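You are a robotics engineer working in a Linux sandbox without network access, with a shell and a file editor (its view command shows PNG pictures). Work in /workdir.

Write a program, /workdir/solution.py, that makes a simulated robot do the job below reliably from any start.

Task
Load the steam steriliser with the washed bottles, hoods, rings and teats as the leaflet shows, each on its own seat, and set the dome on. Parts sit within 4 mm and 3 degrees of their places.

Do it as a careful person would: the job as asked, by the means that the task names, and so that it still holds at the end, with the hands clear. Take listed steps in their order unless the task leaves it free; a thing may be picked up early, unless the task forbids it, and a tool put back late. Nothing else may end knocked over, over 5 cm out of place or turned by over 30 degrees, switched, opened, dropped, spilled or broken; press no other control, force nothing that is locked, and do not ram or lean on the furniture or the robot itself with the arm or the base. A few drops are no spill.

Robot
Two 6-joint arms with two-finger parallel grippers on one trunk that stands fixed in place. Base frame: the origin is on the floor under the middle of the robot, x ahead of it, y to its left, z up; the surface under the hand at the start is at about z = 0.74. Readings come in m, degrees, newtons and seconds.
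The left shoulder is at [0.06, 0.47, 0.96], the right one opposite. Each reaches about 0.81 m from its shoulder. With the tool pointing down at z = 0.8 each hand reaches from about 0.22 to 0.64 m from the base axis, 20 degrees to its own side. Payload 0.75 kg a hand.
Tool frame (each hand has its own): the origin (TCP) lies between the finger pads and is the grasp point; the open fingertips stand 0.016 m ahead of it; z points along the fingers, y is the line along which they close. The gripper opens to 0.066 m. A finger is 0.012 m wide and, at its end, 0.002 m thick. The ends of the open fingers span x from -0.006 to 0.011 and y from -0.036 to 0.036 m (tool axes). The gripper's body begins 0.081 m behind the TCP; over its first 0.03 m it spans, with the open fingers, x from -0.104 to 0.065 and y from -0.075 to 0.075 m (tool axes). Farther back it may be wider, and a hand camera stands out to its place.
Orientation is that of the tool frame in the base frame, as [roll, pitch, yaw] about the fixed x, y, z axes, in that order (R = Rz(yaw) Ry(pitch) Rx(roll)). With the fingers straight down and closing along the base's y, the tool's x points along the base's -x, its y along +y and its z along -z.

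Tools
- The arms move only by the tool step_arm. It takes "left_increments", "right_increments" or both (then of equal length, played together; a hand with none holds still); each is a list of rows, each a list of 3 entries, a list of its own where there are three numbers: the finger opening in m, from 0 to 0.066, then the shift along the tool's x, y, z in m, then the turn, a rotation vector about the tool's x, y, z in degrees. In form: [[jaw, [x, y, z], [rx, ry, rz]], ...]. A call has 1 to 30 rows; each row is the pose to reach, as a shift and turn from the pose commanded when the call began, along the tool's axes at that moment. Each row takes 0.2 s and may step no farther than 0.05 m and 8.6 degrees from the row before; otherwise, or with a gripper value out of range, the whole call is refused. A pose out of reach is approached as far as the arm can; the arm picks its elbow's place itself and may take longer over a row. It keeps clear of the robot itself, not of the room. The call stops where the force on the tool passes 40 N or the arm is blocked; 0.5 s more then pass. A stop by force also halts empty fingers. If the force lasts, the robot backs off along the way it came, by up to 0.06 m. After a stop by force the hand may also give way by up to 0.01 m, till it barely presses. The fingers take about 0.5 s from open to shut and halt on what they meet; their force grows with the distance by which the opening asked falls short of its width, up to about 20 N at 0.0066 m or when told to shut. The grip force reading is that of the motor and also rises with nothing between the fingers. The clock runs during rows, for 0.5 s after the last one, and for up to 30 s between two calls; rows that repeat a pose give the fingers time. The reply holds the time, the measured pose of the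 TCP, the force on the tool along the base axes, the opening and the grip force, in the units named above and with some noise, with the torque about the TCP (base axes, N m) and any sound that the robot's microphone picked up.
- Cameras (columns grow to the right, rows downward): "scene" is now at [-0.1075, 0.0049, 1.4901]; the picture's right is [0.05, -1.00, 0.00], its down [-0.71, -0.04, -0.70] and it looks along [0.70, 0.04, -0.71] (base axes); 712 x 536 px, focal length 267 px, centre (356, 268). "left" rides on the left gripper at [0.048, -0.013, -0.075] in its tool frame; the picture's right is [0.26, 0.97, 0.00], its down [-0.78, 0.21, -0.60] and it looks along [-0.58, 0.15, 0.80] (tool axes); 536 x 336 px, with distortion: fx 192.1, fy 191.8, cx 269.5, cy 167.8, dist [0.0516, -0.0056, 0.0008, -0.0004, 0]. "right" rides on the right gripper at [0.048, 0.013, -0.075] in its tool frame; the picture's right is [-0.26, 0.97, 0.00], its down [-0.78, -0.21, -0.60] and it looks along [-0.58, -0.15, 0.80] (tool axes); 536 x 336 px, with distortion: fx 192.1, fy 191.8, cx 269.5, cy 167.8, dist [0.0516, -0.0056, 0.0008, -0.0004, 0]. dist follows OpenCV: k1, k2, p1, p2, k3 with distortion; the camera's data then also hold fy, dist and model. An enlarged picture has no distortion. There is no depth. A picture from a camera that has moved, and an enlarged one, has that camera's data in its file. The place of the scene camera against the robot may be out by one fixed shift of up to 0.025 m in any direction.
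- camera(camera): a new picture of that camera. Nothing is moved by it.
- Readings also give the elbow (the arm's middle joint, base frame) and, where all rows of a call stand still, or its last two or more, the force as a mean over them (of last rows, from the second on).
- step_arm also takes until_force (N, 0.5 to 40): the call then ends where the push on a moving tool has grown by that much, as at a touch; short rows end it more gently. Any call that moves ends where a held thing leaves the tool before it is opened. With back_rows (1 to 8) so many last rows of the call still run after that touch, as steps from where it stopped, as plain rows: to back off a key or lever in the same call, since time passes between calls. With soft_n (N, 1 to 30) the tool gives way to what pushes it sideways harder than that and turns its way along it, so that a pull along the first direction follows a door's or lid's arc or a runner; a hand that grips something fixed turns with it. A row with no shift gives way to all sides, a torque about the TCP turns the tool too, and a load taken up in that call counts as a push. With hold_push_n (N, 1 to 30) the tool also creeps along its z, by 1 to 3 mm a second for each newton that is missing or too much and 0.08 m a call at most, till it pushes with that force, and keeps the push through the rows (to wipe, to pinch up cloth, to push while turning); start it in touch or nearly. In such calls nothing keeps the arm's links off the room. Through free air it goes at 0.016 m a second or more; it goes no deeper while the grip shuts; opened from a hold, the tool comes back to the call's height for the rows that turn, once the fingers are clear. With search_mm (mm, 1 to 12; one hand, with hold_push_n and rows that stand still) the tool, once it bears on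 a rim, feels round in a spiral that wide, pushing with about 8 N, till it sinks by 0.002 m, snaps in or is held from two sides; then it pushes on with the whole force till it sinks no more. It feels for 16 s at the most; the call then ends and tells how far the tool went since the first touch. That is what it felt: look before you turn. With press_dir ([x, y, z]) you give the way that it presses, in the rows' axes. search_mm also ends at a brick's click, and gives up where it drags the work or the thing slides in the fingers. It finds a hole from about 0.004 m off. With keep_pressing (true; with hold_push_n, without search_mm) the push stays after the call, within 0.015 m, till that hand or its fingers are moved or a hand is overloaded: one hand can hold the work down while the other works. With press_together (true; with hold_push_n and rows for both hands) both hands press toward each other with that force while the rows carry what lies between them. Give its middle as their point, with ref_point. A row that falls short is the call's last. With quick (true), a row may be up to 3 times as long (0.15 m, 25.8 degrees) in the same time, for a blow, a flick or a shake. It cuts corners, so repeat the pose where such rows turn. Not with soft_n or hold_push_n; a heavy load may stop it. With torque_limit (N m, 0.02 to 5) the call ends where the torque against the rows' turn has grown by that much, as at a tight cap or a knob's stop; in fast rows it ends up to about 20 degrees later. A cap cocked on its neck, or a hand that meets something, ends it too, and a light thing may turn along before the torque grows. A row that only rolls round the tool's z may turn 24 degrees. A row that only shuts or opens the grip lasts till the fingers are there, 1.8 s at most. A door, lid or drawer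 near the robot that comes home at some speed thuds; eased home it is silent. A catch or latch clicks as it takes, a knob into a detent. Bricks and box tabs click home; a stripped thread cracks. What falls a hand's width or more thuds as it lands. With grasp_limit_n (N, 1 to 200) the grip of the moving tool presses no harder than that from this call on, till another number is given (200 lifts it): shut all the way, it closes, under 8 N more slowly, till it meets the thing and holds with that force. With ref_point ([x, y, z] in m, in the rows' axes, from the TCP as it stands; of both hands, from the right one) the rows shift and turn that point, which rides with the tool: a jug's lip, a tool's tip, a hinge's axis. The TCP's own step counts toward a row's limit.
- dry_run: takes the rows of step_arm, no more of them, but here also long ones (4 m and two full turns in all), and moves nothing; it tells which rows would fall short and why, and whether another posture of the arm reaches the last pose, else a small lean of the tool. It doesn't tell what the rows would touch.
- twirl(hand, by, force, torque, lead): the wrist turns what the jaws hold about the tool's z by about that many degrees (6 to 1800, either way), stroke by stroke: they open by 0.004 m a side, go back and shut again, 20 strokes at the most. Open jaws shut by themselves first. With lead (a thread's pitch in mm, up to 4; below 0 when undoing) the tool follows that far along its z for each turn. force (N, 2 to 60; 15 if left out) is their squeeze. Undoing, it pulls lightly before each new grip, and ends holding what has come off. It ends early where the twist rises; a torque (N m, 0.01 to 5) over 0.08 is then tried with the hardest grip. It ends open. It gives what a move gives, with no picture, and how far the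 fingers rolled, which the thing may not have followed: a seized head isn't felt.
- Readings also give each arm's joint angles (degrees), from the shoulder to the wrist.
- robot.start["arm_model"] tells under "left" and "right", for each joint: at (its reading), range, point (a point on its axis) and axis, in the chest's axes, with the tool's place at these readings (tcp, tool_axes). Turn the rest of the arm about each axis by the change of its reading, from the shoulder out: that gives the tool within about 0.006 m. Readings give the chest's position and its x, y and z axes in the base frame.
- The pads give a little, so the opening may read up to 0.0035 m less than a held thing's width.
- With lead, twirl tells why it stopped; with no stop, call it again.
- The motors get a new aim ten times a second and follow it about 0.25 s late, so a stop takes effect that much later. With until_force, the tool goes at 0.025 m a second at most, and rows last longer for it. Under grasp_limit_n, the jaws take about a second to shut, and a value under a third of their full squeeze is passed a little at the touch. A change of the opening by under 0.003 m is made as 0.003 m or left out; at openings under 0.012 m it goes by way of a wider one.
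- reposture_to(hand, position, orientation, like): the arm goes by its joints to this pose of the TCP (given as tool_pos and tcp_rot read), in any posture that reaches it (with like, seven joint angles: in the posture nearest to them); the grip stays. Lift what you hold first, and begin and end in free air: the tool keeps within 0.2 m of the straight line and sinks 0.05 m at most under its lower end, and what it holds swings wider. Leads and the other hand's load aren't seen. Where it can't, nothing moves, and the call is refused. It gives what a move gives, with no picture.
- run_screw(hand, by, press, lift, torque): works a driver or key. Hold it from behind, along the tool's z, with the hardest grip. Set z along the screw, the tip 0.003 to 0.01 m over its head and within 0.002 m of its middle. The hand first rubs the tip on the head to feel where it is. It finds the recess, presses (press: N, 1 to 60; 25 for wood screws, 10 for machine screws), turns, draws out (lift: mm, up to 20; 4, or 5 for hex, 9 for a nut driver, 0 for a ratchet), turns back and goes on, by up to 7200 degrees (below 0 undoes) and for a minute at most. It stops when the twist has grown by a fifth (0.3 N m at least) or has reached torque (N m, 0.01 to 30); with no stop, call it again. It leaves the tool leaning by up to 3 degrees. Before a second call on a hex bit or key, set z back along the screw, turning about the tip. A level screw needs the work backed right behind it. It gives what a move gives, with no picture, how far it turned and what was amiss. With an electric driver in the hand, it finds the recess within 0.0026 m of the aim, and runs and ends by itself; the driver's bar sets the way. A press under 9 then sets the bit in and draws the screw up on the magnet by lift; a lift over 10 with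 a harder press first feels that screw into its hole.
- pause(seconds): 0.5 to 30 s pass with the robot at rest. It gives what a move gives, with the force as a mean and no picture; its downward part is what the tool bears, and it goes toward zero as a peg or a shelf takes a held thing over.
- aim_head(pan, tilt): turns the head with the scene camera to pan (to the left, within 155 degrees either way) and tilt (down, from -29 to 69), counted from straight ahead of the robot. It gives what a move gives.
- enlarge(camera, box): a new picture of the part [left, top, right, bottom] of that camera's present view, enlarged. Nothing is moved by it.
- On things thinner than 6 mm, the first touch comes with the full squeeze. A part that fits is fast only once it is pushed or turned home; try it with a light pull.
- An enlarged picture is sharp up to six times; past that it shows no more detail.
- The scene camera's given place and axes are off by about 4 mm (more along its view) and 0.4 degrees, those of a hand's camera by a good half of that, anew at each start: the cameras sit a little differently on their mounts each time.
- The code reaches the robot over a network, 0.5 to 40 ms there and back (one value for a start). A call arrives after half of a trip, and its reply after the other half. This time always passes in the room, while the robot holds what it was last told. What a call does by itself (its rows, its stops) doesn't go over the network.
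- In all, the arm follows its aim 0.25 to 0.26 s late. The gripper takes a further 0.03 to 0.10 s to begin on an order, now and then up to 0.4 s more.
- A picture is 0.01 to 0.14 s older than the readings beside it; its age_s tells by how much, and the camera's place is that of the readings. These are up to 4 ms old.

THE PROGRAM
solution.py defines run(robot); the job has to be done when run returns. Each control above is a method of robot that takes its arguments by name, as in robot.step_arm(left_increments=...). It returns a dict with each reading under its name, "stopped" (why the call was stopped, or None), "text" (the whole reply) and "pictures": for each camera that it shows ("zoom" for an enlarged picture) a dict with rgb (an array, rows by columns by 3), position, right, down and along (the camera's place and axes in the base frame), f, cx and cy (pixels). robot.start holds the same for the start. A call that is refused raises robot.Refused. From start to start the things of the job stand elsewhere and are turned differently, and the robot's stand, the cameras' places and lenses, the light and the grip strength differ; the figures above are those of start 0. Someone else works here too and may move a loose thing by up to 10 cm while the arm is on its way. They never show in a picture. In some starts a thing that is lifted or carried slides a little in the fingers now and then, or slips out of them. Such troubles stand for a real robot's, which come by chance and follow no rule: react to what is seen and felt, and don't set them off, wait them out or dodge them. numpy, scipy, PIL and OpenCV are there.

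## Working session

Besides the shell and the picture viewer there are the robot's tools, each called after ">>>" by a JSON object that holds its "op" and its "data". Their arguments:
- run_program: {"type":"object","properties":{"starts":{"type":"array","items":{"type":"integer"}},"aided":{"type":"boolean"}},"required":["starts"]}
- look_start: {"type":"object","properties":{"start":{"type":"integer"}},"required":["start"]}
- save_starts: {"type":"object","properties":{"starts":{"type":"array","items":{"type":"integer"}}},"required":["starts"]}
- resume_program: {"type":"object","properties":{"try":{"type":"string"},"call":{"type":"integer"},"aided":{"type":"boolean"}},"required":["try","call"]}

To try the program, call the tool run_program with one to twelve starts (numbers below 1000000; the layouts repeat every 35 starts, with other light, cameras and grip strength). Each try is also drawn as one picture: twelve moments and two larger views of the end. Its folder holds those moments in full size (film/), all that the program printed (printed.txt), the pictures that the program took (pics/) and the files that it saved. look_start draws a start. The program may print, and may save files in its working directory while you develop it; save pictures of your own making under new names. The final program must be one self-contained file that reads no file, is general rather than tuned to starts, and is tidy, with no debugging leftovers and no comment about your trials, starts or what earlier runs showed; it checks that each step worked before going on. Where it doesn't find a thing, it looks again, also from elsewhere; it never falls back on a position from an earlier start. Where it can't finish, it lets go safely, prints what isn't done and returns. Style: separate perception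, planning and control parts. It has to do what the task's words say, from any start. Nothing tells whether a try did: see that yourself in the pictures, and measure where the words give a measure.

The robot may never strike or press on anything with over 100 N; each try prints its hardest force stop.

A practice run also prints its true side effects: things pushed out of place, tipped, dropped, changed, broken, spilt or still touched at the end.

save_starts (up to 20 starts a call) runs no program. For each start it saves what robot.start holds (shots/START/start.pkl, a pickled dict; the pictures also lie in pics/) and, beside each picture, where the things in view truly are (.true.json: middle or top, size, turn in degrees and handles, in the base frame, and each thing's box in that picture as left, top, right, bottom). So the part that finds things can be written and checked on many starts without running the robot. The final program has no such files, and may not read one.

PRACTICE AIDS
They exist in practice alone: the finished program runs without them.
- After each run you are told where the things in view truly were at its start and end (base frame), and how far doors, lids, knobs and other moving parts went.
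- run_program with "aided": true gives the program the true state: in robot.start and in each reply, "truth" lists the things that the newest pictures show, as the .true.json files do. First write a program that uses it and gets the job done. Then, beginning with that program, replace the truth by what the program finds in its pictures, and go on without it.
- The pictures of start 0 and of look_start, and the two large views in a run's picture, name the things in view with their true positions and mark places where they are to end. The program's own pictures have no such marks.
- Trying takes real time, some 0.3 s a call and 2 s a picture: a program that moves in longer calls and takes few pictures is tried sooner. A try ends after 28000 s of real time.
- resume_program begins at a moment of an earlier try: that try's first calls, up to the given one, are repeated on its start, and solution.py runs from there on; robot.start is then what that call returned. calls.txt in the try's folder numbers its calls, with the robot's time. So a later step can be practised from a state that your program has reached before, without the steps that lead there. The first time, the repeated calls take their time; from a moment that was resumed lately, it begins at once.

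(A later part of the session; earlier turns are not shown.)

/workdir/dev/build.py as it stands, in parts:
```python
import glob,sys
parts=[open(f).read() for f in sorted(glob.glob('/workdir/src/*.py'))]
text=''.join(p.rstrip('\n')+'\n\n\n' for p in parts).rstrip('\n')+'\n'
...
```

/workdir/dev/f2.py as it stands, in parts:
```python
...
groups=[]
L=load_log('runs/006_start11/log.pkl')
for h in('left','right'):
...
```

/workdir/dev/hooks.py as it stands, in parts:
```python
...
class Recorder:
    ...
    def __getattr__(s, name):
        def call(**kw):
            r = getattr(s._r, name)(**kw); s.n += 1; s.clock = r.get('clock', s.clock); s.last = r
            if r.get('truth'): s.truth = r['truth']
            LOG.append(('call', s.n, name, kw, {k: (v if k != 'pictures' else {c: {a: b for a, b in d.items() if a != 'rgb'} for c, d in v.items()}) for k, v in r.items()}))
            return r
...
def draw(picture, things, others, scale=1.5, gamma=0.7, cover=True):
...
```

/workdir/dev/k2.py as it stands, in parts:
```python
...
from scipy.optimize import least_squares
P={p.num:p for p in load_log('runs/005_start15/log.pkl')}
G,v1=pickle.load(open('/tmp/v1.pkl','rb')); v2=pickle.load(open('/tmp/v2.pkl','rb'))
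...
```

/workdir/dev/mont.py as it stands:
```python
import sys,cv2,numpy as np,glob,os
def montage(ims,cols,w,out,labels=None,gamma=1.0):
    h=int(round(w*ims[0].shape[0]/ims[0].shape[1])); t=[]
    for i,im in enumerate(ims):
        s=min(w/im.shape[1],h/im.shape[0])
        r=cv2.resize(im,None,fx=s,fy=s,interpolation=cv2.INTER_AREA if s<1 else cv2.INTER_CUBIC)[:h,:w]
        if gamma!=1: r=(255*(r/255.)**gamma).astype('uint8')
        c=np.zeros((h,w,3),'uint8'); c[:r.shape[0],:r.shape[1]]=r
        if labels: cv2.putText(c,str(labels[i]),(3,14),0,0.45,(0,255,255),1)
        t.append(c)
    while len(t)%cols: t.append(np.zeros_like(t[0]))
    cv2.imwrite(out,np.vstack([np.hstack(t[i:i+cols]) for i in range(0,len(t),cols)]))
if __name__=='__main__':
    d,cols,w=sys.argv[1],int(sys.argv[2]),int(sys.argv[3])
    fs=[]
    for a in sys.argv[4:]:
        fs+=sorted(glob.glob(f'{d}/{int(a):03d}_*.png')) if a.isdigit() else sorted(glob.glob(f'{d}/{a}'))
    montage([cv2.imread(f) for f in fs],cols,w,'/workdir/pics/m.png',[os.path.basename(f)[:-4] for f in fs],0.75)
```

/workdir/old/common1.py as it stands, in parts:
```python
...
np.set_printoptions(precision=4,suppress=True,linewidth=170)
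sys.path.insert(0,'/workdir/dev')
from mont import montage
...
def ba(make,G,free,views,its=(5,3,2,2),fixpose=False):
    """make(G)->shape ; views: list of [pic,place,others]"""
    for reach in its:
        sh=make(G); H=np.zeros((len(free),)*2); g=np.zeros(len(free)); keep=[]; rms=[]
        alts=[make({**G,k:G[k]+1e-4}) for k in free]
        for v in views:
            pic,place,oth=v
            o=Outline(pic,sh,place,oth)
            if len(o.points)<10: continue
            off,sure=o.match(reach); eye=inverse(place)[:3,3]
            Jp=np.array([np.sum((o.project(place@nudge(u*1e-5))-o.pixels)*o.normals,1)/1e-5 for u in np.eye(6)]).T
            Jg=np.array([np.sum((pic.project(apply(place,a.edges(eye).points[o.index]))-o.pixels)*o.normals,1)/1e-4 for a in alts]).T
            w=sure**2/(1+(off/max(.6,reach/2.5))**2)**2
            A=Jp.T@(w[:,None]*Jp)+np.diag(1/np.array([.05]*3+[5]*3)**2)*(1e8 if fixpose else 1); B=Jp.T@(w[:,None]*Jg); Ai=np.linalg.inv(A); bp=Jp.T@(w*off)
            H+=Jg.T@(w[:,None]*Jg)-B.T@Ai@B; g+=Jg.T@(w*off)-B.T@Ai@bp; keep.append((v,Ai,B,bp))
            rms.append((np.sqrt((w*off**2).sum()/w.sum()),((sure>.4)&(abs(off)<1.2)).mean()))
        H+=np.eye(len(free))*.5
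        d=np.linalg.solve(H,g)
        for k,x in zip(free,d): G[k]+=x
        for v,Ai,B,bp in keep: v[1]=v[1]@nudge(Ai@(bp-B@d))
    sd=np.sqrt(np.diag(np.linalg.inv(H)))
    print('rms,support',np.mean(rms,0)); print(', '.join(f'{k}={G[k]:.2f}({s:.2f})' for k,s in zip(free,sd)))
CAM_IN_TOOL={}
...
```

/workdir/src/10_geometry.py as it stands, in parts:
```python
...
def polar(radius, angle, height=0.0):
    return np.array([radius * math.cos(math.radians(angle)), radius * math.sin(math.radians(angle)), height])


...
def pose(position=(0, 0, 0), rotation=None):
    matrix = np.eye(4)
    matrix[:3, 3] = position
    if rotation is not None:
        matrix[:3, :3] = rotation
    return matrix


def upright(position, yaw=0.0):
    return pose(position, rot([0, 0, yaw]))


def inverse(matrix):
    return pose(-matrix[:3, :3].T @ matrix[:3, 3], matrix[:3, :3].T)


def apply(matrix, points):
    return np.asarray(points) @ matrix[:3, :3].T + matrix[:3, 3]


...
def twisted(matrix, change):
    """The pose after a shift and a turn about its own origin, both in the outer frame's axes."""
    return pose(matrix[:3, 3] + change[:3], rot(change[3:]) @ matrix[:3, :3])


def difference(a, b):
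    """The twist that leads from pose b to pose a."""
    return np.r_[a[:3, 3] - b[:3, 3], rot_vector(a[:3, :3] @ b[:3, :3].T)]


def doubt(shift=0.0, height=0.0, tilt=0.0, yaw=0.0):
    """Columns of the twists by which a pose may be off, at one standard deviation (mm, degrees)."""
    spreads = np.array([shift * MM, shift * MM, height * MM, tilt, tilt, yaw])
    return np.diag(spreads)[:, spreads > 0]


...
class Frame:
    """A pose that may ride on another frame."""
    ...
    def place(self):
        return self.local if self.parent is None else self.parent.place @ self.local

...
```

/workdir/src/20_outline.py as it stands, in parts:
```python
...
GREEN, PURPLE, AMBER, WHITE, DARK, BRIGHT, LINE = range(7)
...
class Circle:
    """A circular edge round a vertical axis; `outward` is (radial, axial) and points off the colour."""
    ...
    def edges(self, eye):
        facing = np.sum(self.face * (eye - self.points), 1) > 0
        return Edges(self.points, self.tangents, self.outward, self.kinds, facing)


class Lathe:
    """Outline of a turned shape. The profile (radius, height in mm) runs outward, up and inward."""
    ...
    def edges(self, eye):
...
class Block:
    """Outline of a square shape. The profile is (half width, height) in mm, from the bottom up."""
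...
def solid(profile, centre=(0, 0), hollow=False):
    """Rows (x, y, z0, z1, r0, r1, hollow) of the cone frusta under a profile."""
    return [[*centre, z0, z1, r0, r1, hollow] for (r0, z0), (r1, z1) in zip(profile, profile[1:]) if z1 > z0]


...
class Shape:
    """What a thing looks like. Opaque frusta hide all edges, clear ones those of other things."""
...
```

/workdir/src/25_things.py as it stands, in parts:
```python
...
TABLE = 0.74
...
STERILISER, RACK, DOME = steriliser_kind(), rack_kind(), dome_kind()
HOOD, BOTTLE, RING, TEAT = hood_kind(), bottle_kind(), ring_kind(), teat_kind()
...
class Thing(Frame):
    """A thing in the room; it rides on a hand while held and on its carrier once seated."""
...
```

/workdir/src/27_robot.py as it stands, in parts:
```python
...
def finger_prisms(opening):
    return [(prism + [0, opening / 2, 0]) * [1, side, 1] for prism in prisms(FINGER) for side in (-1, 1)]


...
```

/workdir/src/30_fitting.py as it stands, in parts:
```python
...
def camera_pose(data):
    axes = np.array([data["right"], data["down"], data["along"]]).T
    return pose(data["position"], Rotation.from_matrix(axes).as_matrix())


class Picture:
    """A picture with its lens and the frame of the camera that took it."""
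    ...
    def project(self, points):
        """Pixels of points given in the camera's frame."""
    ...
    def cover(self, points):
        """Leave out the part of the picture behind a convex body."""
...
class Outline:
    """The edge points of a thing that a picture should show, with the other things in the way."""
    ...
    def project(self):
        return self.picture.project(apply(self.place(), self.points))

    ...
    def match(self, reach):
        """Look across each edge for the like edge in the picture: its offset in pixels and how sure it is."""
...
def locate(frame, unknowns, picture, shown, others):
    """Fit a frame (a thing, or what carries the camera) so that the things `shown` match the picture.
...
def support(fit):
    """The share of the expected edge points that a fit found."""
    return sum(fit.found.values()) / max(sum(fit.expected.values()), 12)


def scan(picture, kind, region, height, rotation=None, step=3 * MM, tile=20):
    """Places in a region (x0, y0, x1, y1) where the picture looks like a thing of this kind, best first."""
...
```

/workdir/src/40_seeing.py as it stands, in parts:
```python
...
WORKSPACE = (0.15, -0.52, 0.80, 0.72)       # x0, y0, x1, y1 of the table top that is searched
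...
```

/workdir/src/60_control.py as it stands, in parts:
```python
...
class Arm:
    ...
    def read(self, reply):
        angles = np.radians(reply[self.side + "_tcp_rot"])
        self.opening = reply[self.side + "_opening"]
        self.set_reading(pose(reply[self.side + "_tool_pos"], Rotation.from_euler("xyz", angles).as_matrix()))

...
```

View /workdir/pics/m.png

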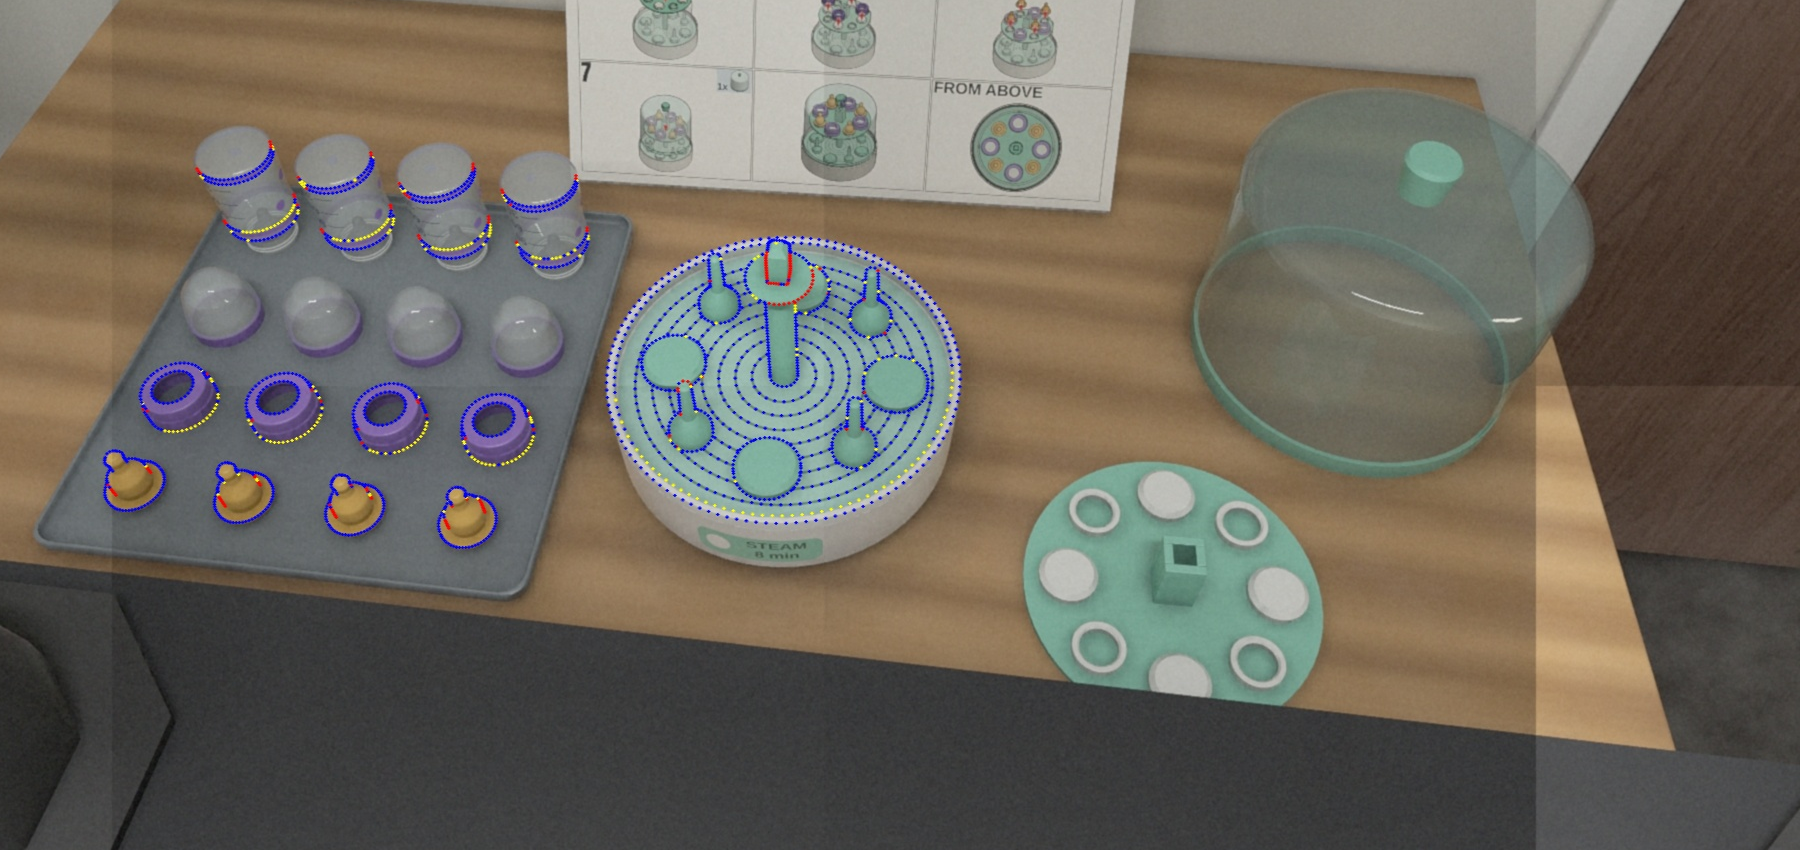

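```bash
cd /workdir; cat > dev/common.py <<'EOF'
import pickle,glob,json,sys,os,time
for _f in sorted(glob.glob('/workdir/src/*.py')): exec(open(_f).read())
exec(open('/workdir/dev/hooks.py').read().split('# ---- patches')[0])
sys.path.insert(0,'/workdir/dev')
from mont import montage
def load_run(run):
    run=glob.glob(f'/workdir/runs/{run}')[0]
    log,start=pickle.load(open(run+'/log.pkl','rb'))
    return run,log,start
def pic_data(run,entry):
    (c,d),=entry[4]['pictures'].items()
    f=glob.glob(f'{run}/pics/{entry[1]:03d}_{c}.*g')[0]
    return {**d,'rgb':cv2.imread(f)[:,:,::-1].copy()}
def mosaic(run,entries):
    ds=[pic_data(run,e) for e in entries]
    cols=sum(d['cy']==ds[0]['cy'] for d in ds)
    return {**ds[0],'rgb':np.vstack([np.hstack([d['rgb'] for d in ds[i:i+cols]]) for i in range(0,len(ds),cols)])}
KINDS={k.name:k for k in (STERILISER,RACK,DOME,HOOD,BOTTLE,RING,TEAT)}
def truth_things(truth):
    out=[]
    for t in truth:
        k=[k for n,k in KINDS.items() if n in t['name']][-1] if 'dome' not in t['name'] else DOME
        out.append(Thing(k,upright([*t['centre'][:2],k.ground],t['yaw']+90 if k.period else 0)))
    return out
def ba(make,G,free,views,its=(5,3,2,2),spread_=None):
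    """make(G)->list of shapes (one per thing in each view); views: (picture, things, frame, unknowns)"""
    for reach in its:
        H=np.eye(len(free))*.05; g=np.zeros(len(free)); keep=[]; st=[]
        base=make(G); alts=[make({**G,k:G[k]+1e-4}) for k in free]
        for pic,things,shown,frame,U in views:
            for t in things:
                if t.kind.name in base: t.shape=base[t.kind.name]
            A=np.eye(U.shape[1]); B=np.zeros((U.shape[1],len(free))); bp=np.zeros(U.shape[1]); home=frame.local
            for t in shown:
                o=Outline(pic,t,things)
                if len(o)<5: continue
                off,sure=o.match(reach); eye=inverse(o.place())[:3,3]; Jp=[]
                for u in U.T:
                    frame.local=twisted(home,u*1e-4); Jp.append(np.sum((o.project()-o.pixels)*o.normals,1)/1e-4)
                frame.local=home; Jp=np.array(Jp).T; Jg=np.zeros((len(o),len(free)))
                if t.kind.name in base:
                    allp=t.shape.edges(eye).points; idx=[np.argmin(np.abs(allp-p).sum(1)) for p in o.points]
                    for i,a in enumerate(alts):
                        q=a[t.kind.name].edges(eye).points
                        if len(q)==len(allp): Jg[:,i]=np.sum((pic.project(apply(o.place(),q[idx]))-o.pixels)*o.normals,1)/1e-4
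                w=sure**2/(1+(off/max(.6,reach/2))**2)**2
                A+=Jp.T@(w[:,None]*Jp); B+=Jp.T@(w[:,None]*Jg); bp+=Jp.T@(w*off); H+=Jg.T@(w[:,None]*Jg); g+=Jg.T@(w*off)
                st.append((np.sqrt((w*off**2).sum()/(w.sum()+1e-9)),((sure>.4)&(abs(off)<1.2)).mean()))
            Ai=np.linalg.inv(A); H-=B.T@Ai@B; g-=B.T@Ai@bp; keep.append((frame,U,Ai,B,bp))
        d=np.linalg.solve(H,g)
        for k,x in zip(free,d): G[k]+=x
        for frame,U,Ai,B,bp in keep: frame.local=twisted(frame.local,U@(Ai@(bp-B@d)))
    print('rms,support',np.mean(st,0)); print(', '.join(f'{k}={G[k]:.2f}({s:.2f})' for k,s in zip(free,np.sqrt(np.diag(np.linalg.inv(H))))))
EOF
cat > dev/g4.py <<'EOF'
exec(open('dev/common.py').read())
views=[]
for r in (0,3,11,14):
    run,log,start=load_run(f'007_start{r}')
    d=mosaic(run,[e for e in log if e[2]=='enlarge']); cam=Frame(camera_pose(d)); p=Picture(d,cam)
    things=truth_things(start['truth'])
    shown=[t for t in things if t.kind is not STERILISER]
    f=locate(cam,doubt(15,15,.4,.4),p,shown,things); cam.local=f.local
    f=locate(cam,doubt(3,3,.2,.2),p,shown,things); cam.local=f.local
    print(r,difference(cam.local,camera_pose(d)),[(t.kind.name[:2],round(f.found[t]/max(f.expected[t],1),2)) for t in shown])
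    views.append((p,things,things,cam,doubt(3,3,.2,.2)))
s=1/1.028
G=dict(fz=58.8,l0=21.25*s,dl=10.99*s,padR=72,padr=21.1*s,padh=5.1,padc=18*s,padH=8.1,pegR=72,pr1=13.9*s,ph1=6.8,ph2=20.7,pr2=4.9,ph3=50.3,pr3=3.9,rim=115.8*s,rimi=110.7*s,rimz=8.2,post=8.9,flr=19.9,flz0=96.6,flz=98.5,tw=6,tz=120.6,tt=3.1,top=126.2,fl2=86.3,base=114,bz=0)
def make(G):
    g=type('g',(),G); F=[];S=[]
    def lathe(prof,kind,c=(0,0),sp=3):
        prof=[(r,z+g.fz) for r,z in prof]; F.append(Lathe(prof,kind,c,sp)); S.extend(solid(prof,c))
    for i in range(8): F.append(Circle(g.l0+i*g.dl,g.fz,LINE,spacing=(g.l0+i*g.dl)*2*np.pi/(30+10*i)))
    for a in range(4):
        lathe([(0,0),(g.padr,0),(g.padr,g.padh),(g.padc,g.padH),(0,g.padH)],GREEN,polar(g.padR,90*a)[:2])
        lathe([(0,0),(g.pr1,0),(g.pr1,g.ph1),(g.pr2,g.ph2),(g.pr3,g.ph3),(0,g.ph3)],GREEN,polar(g.pegR,90*a+45)[:2])
    lathe([(0,0),(g.post,0),(g.post,g.fl2),(g.flr,g.flz0),(g.flr,g.flz),(0,g.flz)],GREEN)
    F.append(Circle(g.rim,g.fz+g.rimz,BRIGHT,spacing=6)); F.append(Circle(g.rimi,g.fz+g.rimz,BRIGHT,(-1,0),spacing=6))
    F.append(Circle(g.base,g.bz,BRIGHT,(1,-1),spacing=6,face=(1,0)))
    F.append(Block([(g.tw,g.fz+g.flz),(g.tw,g.fz+g.tz),(g.tt,g.fz+g.top)],GREEN,1.5))
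    S+=solid([(g.rimi,g.fz),(g.rimi,g.fz+g.rimz)],hollow=True)+solid([(6,g.fz+g.flz),(6,178)])
    return {'steriliser':Shape(F,S)}
ba(make,G,[k for k in G if k not in('bz',)],views,(8,8,6,5,4,3,3,2,2))
for p,things,_,cam,_ in views: print(cam.position)
pickle.dump((G,[v[3].local for v in views]),open('/tmp/g4.pkl','wb'))
p,things=views[1][:2]
cv2.imwrite('pics/m.png',draw(p,things,things,1.0)[150:1000,600:2400])
EOF
python3 dev/g4.py
```

```text
Traceback (most recent call last):
  File "/workdir/dev/g4.py", line 5, in <module>
    d=mosaic(run,[e for e in log if e[2]=='enlarge']); cam=Frame(camera_pose(d)); p=Picture(d,cam)
  File "<string>", line 15, in mosaic
  File "<string>", line 12, in pic_data
IndexError: list index out of range
```

View /workdir/pics/m.png

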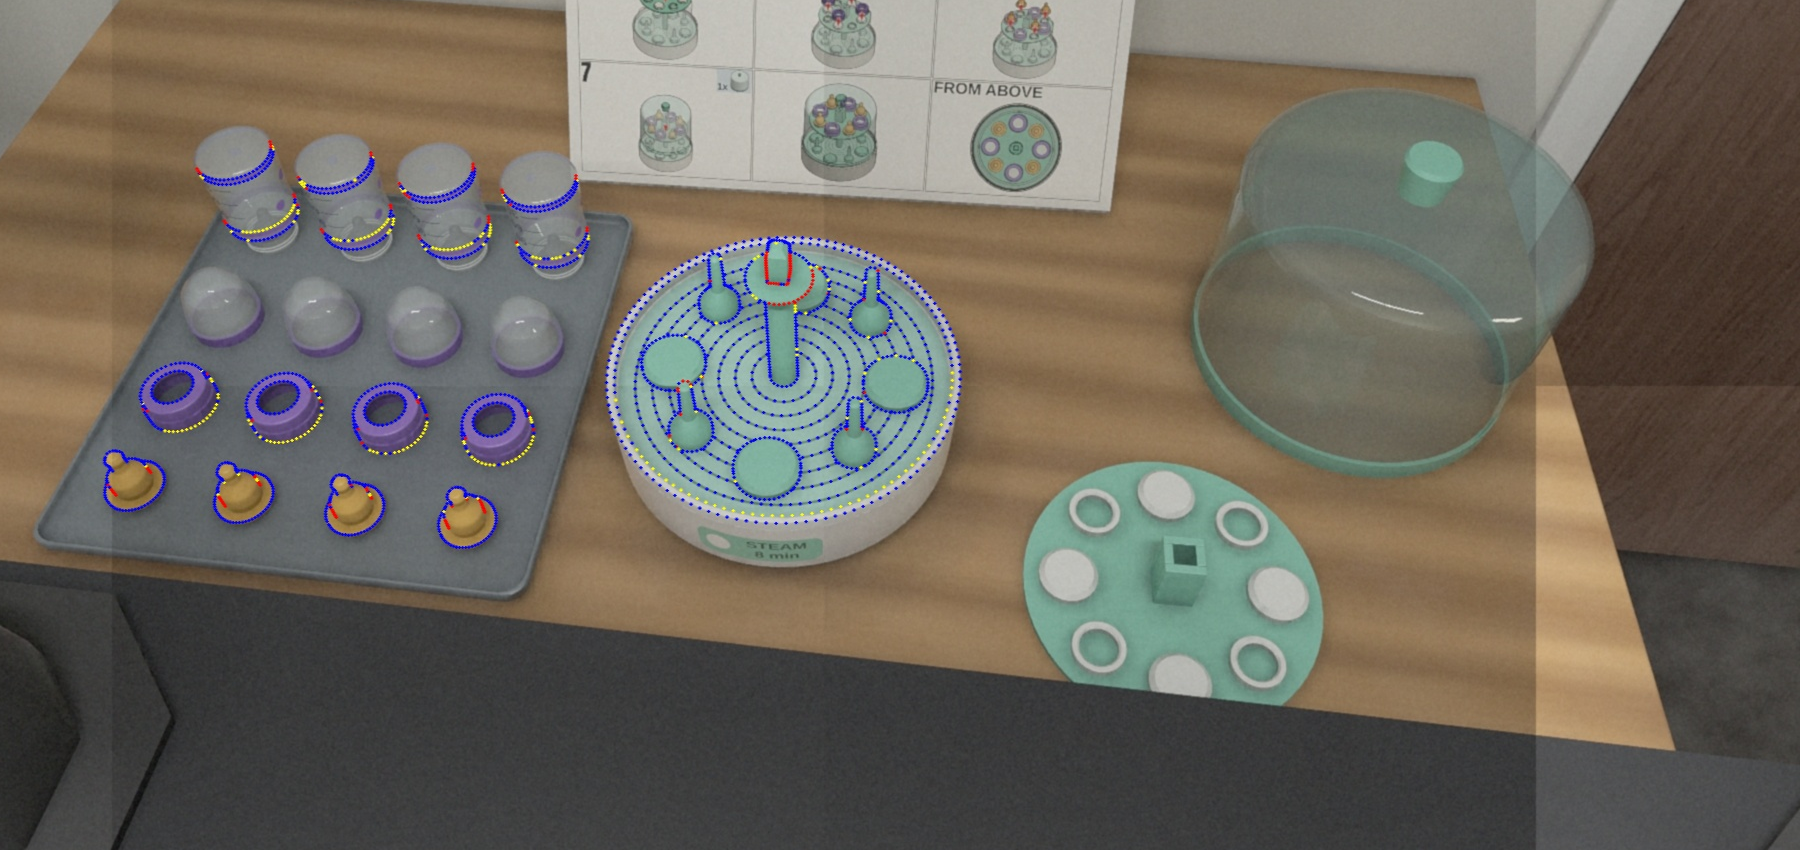

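```bash
cd /workdir; ls runs/007_start3/pics; cat runs/007_start3/calls.txt
```

```text
000_left.json
000_left.png
000_right.json
000_right.png
000_scene.json
000_scene.png
004_zoom.json
004_zoom.png
005_zoom.json
005_zoom.png
006_zoom.json
006_zoom.png
007_zoom.json
007_zoom.png
008_zoom.json
008_zoom.png
009_zoom.json
009_zoom.png
010_zoom.json
010_zoom.png
011_zoom.json
011_zoom.png
1 3.0 s step_arm
2 7.9 s step_arm
3 7.9 s enlarge
4 8.0 s enlarge
5 8.0 s enlarge
6 8.0 s enlarge
7 8.0 s enlarge
8 8.1 s enlarge
9 8.1 s enlarge
10 8.1 s enlarge
```

```bash
cd /workdir; sed -i 's/{entry\[1\]:03d}/{entry[1]+1:03d}/' dev/common.py; python3 dev/g4.py
```

```text
0 [-0.0045 -0.0027 -0.0035 -0.3632 -0.1426  0.1047] [('ho', 0.56), ('ri', 0.91), ('bo', 0.82), ('te', 0.84), ('ho', 0.55), ('ri', 0.94), ('te', 0.81), ('bo', 0.86), ('bo', 0.81), ('ho', 0.53), ('ri', 0.93), ('ra', 0.79), ('te', 0.78), ('bo', 0.79), ('ho', 0.57)]
3 [ 0.0056 -0.0027 -0.0063  0.4233  0.0138 -0.0353] [('ho', 0.6), ('ri', 0.93), ('bo', 0.78), ('te', 0.67), ('ho', 0.58), ('ri', 0.92), ('te', 0.64), ('bo', 0.83), ('bo', 0.74), ('ho', 0.6), ('ri', 0.94), ('ra', 0.75), ('te', 0.66), ('bo', 0.71), ('ho', 0.67)]
11 [-0.0015  0.0054 -0.0075 -0.2302  0.2868  0.2027] [('ho', 0.58), ('ri', 0.93), ('bo', 0.87), ('te', 0.81), ('ho', 0.57), ('ri', 0.94), ('te', 0.8), ('bo', 0.87), ('bo', 0.81), ('ho', 0.51), ('ri', 0.91), ('ra', 0.82), ('te', 0.84), ('bo', 0.79), ('ho', 0.55)]
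14 [ 0.0066 -0.0158 -0.0104 -0.2468 -0.3103  0.2274] [('ho', 0.55), ('ri', 0.96), ('bo', 0.79), ('te', 0.74), ('ho', 0.59), ('ri', 0.96), ('te', 0.74), ('bo', 0.78), ('bo', 0.73), ('ho', 0.59), ('ri', 0.94), ('ra', 0.76), ('te', 0.76), ('bo', 0.72), ('ho', 0.56)]
rms,support [0.3147 0.7639]
fz=60.27(0.05), l0=20.50(0.05), dl=10.60(0.01), padR=71.39(0.06), padr=20.45(0.05), padh=5.20(0.15), padc=17.51(4.47), padH=8.10(4.47), pegR=71.46(0.05), pr1=13.52(0.05), ph1=6.85(0.24), ph2=20.80(0.43), pr2=4.89(0.11), ph3=49.79(0.31), pr3=4.04(0.11), rim=111.84(0.05), rimi=107.41(0.05), rimz=7.91(0.08), post=8.72(0.06), flr=19.87(0.16), flz0=94.75(0.52), flz=97.91(0.30), tw=6.01(0.10), tz=120.14(0.37), tt=1.74(1.00), top=126.53(1.32), fl2=86.30(4.47), base=105.60(0.15)
[-0.1113  0.002   1.4871]
[-0.109   0.0101  1.4755]
[-0.1217 -0.004   1.4668]
[-0.097  -0.0194  1.4878]
```

```bash
cd /workdir; cat > dev/g5.py <<'EOF'
exec(open('dev/g4.py').read().split('ba(make,G')[0].replace("print(r,","(r,"))
G,cams=pickle.load(open('/tmp/g4.pkl','rb'))
for v,c in zip(views,cams): v[3].local=c
G['fz']=60; makeS=make
L=pickle.load(open('runs/005_start15/log.pkl','rb'))
def handview(n,things):
    tag,r,_=L[n-1]; d=list(r['pictures'].values())[0]; cam=Frame(camera_pose(d)); p=Picture(d,cam); h=tag[1]; st=tag[2]
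    T=pose(st[h+'_tool_pos'],Rotation.from_euler('xyz',st[h+'_tcp_rot'],degrees=True).as_matrix())
    for pr in finger_prisms(st[h+'_opening']+-.003): p.cover(apply(T,pr.reshape(-1,3)))
    f=locate(cam,doubt(8,8,2,2),p,things,things); cam.local=f.local
    f=locate(cam,doubt(3,3,1,1),p,things,things); cam.local=f.local
    return (p,things,things,cam,doubt(3,3,1,1)),support(f)
zs=[i+1 for i,(tag,r,_) in enumerate(L) if tag!='move' and tag[0]=='zoom' and tag[1]!='scene']
S=Thing(STERILISER,upright([.426,.1,.74]),shape=make(G)['steriliser'])
hv=[handview(n,[S]) for n in zs if n<=50]; print([round(s,2) for _,s in hv])
G['padc']=17.4
ba(make,G,[k for k in G if k not in('bz',)],views+[v for v,s in hv if s>.5],(4,3,3,2,2,2))
GS=G
G=dict(R=90,t=4,dR=63,dr=17.9,dh=9.2,dc=15,dH=12,cR=65,cr=15.9,ci=12.06,cH=9.7,hw=11.9,top=45,hole=6.7)
def make(G):
    g=type('g',(),G); F=[];S=[]
    def lathe(prof,kind,c=(0,0),sp=3,occ=True):
        F.append(Lathe(prof,kind,c,sp))
        if occ: S.extend(solid(prof,c))
    F.append(Lathe([(0,0),(g.R,0),(g.R,g.t),(0,g.t)],GREEN,spacing=5.01))
    for a in range(4):
        lathe([(0,g.t),(g.dr,g.t),(g.dr,g.dh),(g.dc,g.dH),(0,g.dH)],WHITE,polar(g.dR,90*a)[:2])
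        lathe([(g.ci+1,g.t),(g.cr,g.t),(g.cr,g.cH),(g.ci,g.cH),(g.ci,g.t),(g.ci+1,g.t)],WHITE,polar(g.cR,90*a+45)[:2],occ=False)
    F.append(Block([(g.hw,g.t),(g.hw,g.top)],DARK,2.1)); F.append(Block([(g.hole,g.top),(g.hole,g.top+.01)],DARK))
    return {'rack':Shape(F,S+solid([(12,3),(12,44)]))}
K=Thing(RACK,upright([.342,-.143,.74],-1))
hv=[handview(n,[K]) for n in zs if 78<n<=94]; print([round(s,2) for _,s in hv])
rv=[]
for p,things,_,cam,_ in views:
    k=[t for t in things if t.kind is RACK][0]; rv.append((p,things,[k],k,doubt(3,0,0,1)))
ba(make,G,list(G),rv+[v for v,s in hv if s>.5],(4,3,3,2,2,2))
G=dict(R=106,Ri=103,h=13.8,kr=16.9,kb=160,kt=187,kc=184,k0=13.8,k2=15)
def make(G):
    g=type('g',(),G)
    kn=[(0,g.kb),(g.k0,g.kb),(g.kr,g.kc),(g.k2,g.kt),(0,g.kt)]
    return {'dome':Shape([Lathe([(g.Ri+1,0),(g.R,0),(g.R,g.h),(g.Ri,g.h),(g.Ri,0),(g.Ri+1,0)],GREEN,spacing=6.01),Lathe(kn,GREEN,spacing=1.51)],solid(kn))}
dv=[]
for p,things,_,cam,_ in views:
    c=scan(p,DOME,WORKSPACE,TABLE); print([(round(s,2),pl[:2,3]) for s,pl in c[:2]])
    D=Thing(DOME,c[0][1]); D.local=locate(D,doubt(3),p,[D],[]).local; dv.append((p,[D],[D],D,doubt(3)))
D=Thing(DOME,upright([.536,-.265,.74]))
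hv=[handview(n,[D]) for n in (96,97,99,100,102)]; print([round(s,2) for _,s in hv])
ba(make,G,list(G),dv+[v for v,s in hv if s>.4],(6,4,3,3,2,2,2))
for v,w in zip(dv,views): print(v[3].position-w[1][0].position)
ims=[draw(v[0],v[1],v[1],1.5) for v,s in hv[1:5]]
p=dv[1][0]; ims.append(draw(p,dv[1][1],[],1)[200:680,1700:2400]); ims.append(draw(views[1][0],views[1][1],views[1][1],1)[330:760,1100:1700])
montage(ims,2,800,'pics/m.png')
EOF
python3 dev/g5.py
```

```text
[0.83, 0.83, 0.84, 0.81, 0.81, 0.88, 0.9, 0.88, 0.88, 0.89, 0.91, 0.85, 0.82]
rms,support [0.3042 0.779 ]
fz=60.27(0.04), l0=20.50(0.02), dl=10.61(0.00), padR=71.44(0.03), padr=20.38(0.02), padh=5.09(0.07), padc=17.13(0.56), padH=8.17(0.42), pegR=71.41(0.03), pr1=13.44(0.02), ph1=7.28(0.14), ph2=20.47(0.21), pr2=4.83(0.05), ph3=50.01(0.13), pr3=3.91(0.04), rim=111.97(0.04), rimi=107.07(0.03), rimz=7.94(0.05), post=8.81(0.03), flr=19.83(0.04), flz0=96.05(0.14), flz=97.97(0.07), tw=6.01(0.03), tz=120.17(0.17), tt=1.67(0.52), top=126.77(0.70), fl2=85.73(0.21), base=104.66(0.14)
[0.72, 0.72, 0.82, 0.73, 0.74]Traceback (most recent call last):
  File "/workdir/dev/g5.py", line 36, in <module>
    ba(make,G,list(G),rv+[v for v,s in hv if s>.5],(4,3,3,2,2,2))
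    ~~^^^^^^^^^^^^^^^^^^^^^^^^^^^^^^^^^^^^^^^^^^^^^^^^^^^^^^^^^^^
  File "<string>", line 29, in ba
  File "/workdir/dev/g5.py", line 30, in make
    return {'rack':Shape(F,S+solid([(12,3),(12,44)]))}
                   ~~~~~^^^^^^^^^^^^^^^^^^^^^^^^^^^^^
  File "<string>", line 149, in __init__
  File "<string>", line 154, in edges
  File "<string>", line 154, in <genexpr>
  File "<string>", line 67, in edges
ValueError: not enough values to unpack (expected 4, got 0)
```

View /workdir/pics/m.png

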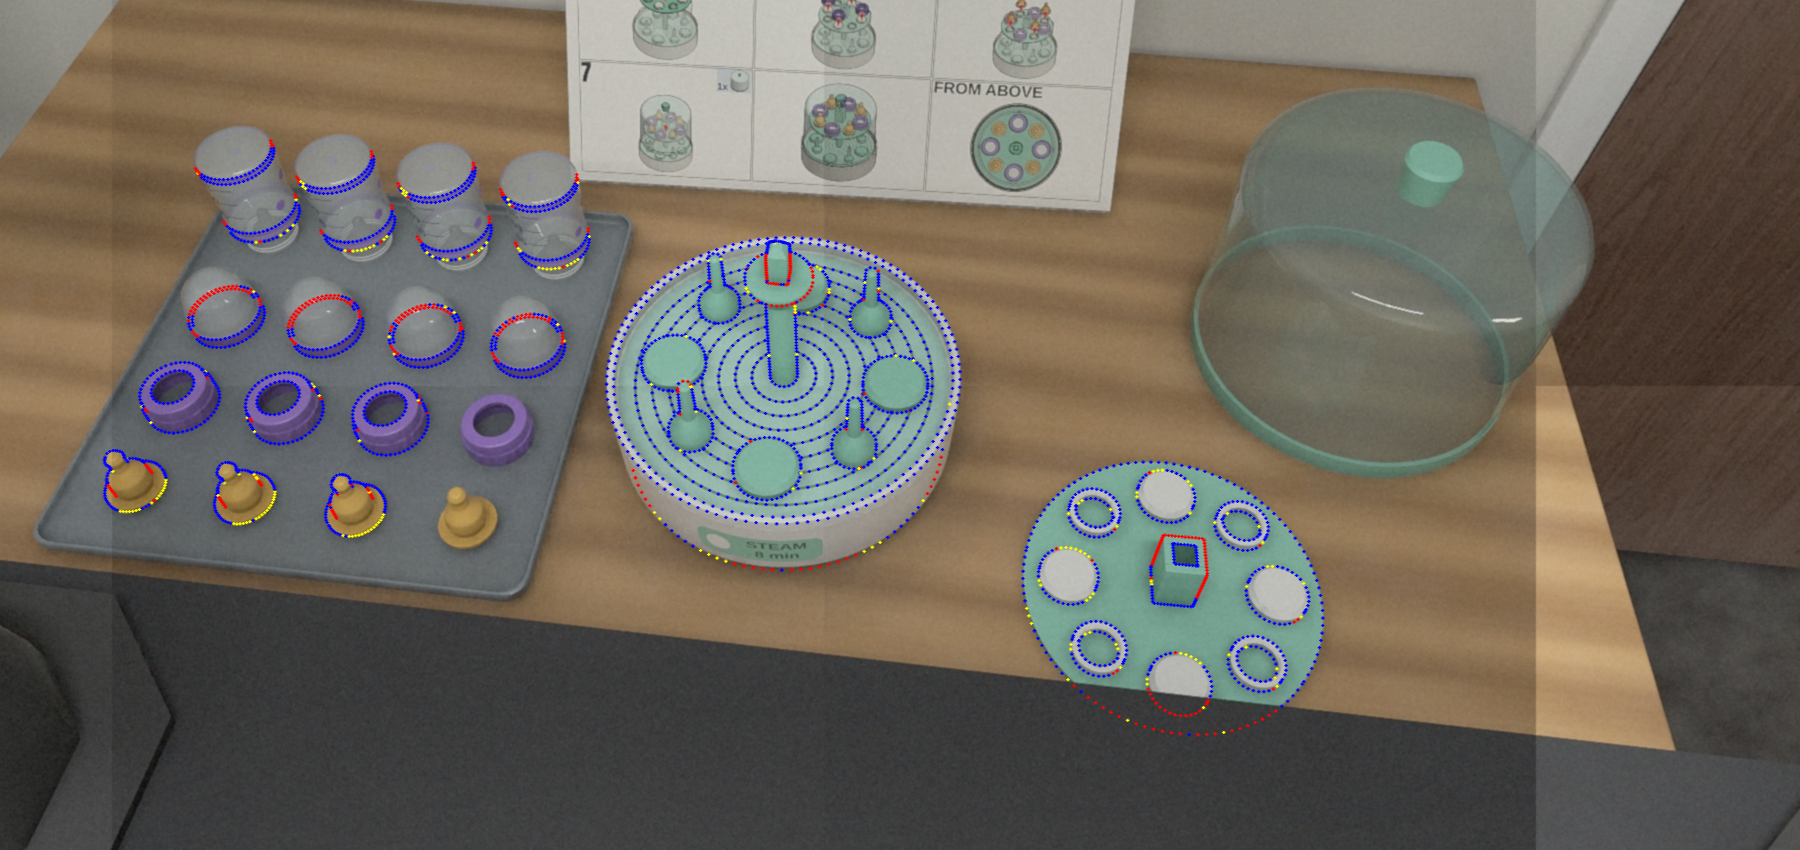

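```bash
cd /workdir; sed -i "s/^ba(make,G,\[k for k in G if k not in('bz',)\],views+.*/pass/; s/ba(make,G,list(G),rv+/ba(make,G,[k for k in G if k not in ('t',)],rv+/" dev/g5.py; python3 dev/g5.py
```

```text
[0.83, 0.83, 0.84, 0.81, 0.81, 0.88, 0.9, 0.88, 0.88, 0.89, 0.91, 0.85, 0.82]
[0.72, 0.72, 0.82, 0.73, 0.74]
rms,support [0.2984 0.7715]
R=90.01(0.04), dR=62.95(0.03), dr=17.88(0.03), dh=8.97(0.10), dc=15.30(0.39), dH=11.83(0.34), cR=64.98(0.03), cr=15.93(0.02), ci=12.00(0.03), cH=9.56(0.08), hw=11.90(0.04), top=44.87(0.08), hole=6.71(0.03)
[(0.99, array([ 0.588, -0.316])), (0.27, array([0.597, 0.23 ]))]
[(1.0, array([ 0.489, -0.28 ])), (0.24, array([0.531, 0.245]))]
[(0.98, array([ 0.591, -0.34 ])), (0.28, array([0.528, 0.053]))]
[(0.99, array([ 0.588, -0.265])), (0.29, array([0.318, 0.08 ]))]
[0.83, 0.98, 0.93, 0.94, 1.0]
rms,support [0.2711 0.9527]
R=105.76(0.09), Ri=102.80(0.07), h=13.97(0.22), kr=16.70(0.06), kb=159.78(0.18), kt=187.15(0.26), kc=184.00(0.21), k0=13.62(0.09), k2=14.92(0.23)
[ 0.1104 -0.3649  0.    ]
[ 0.1128 -0.3803  0.    ]
[ 0.1126 -0.3893  0.    ]
[ 0.1105 -0.3649  0.    ]
```

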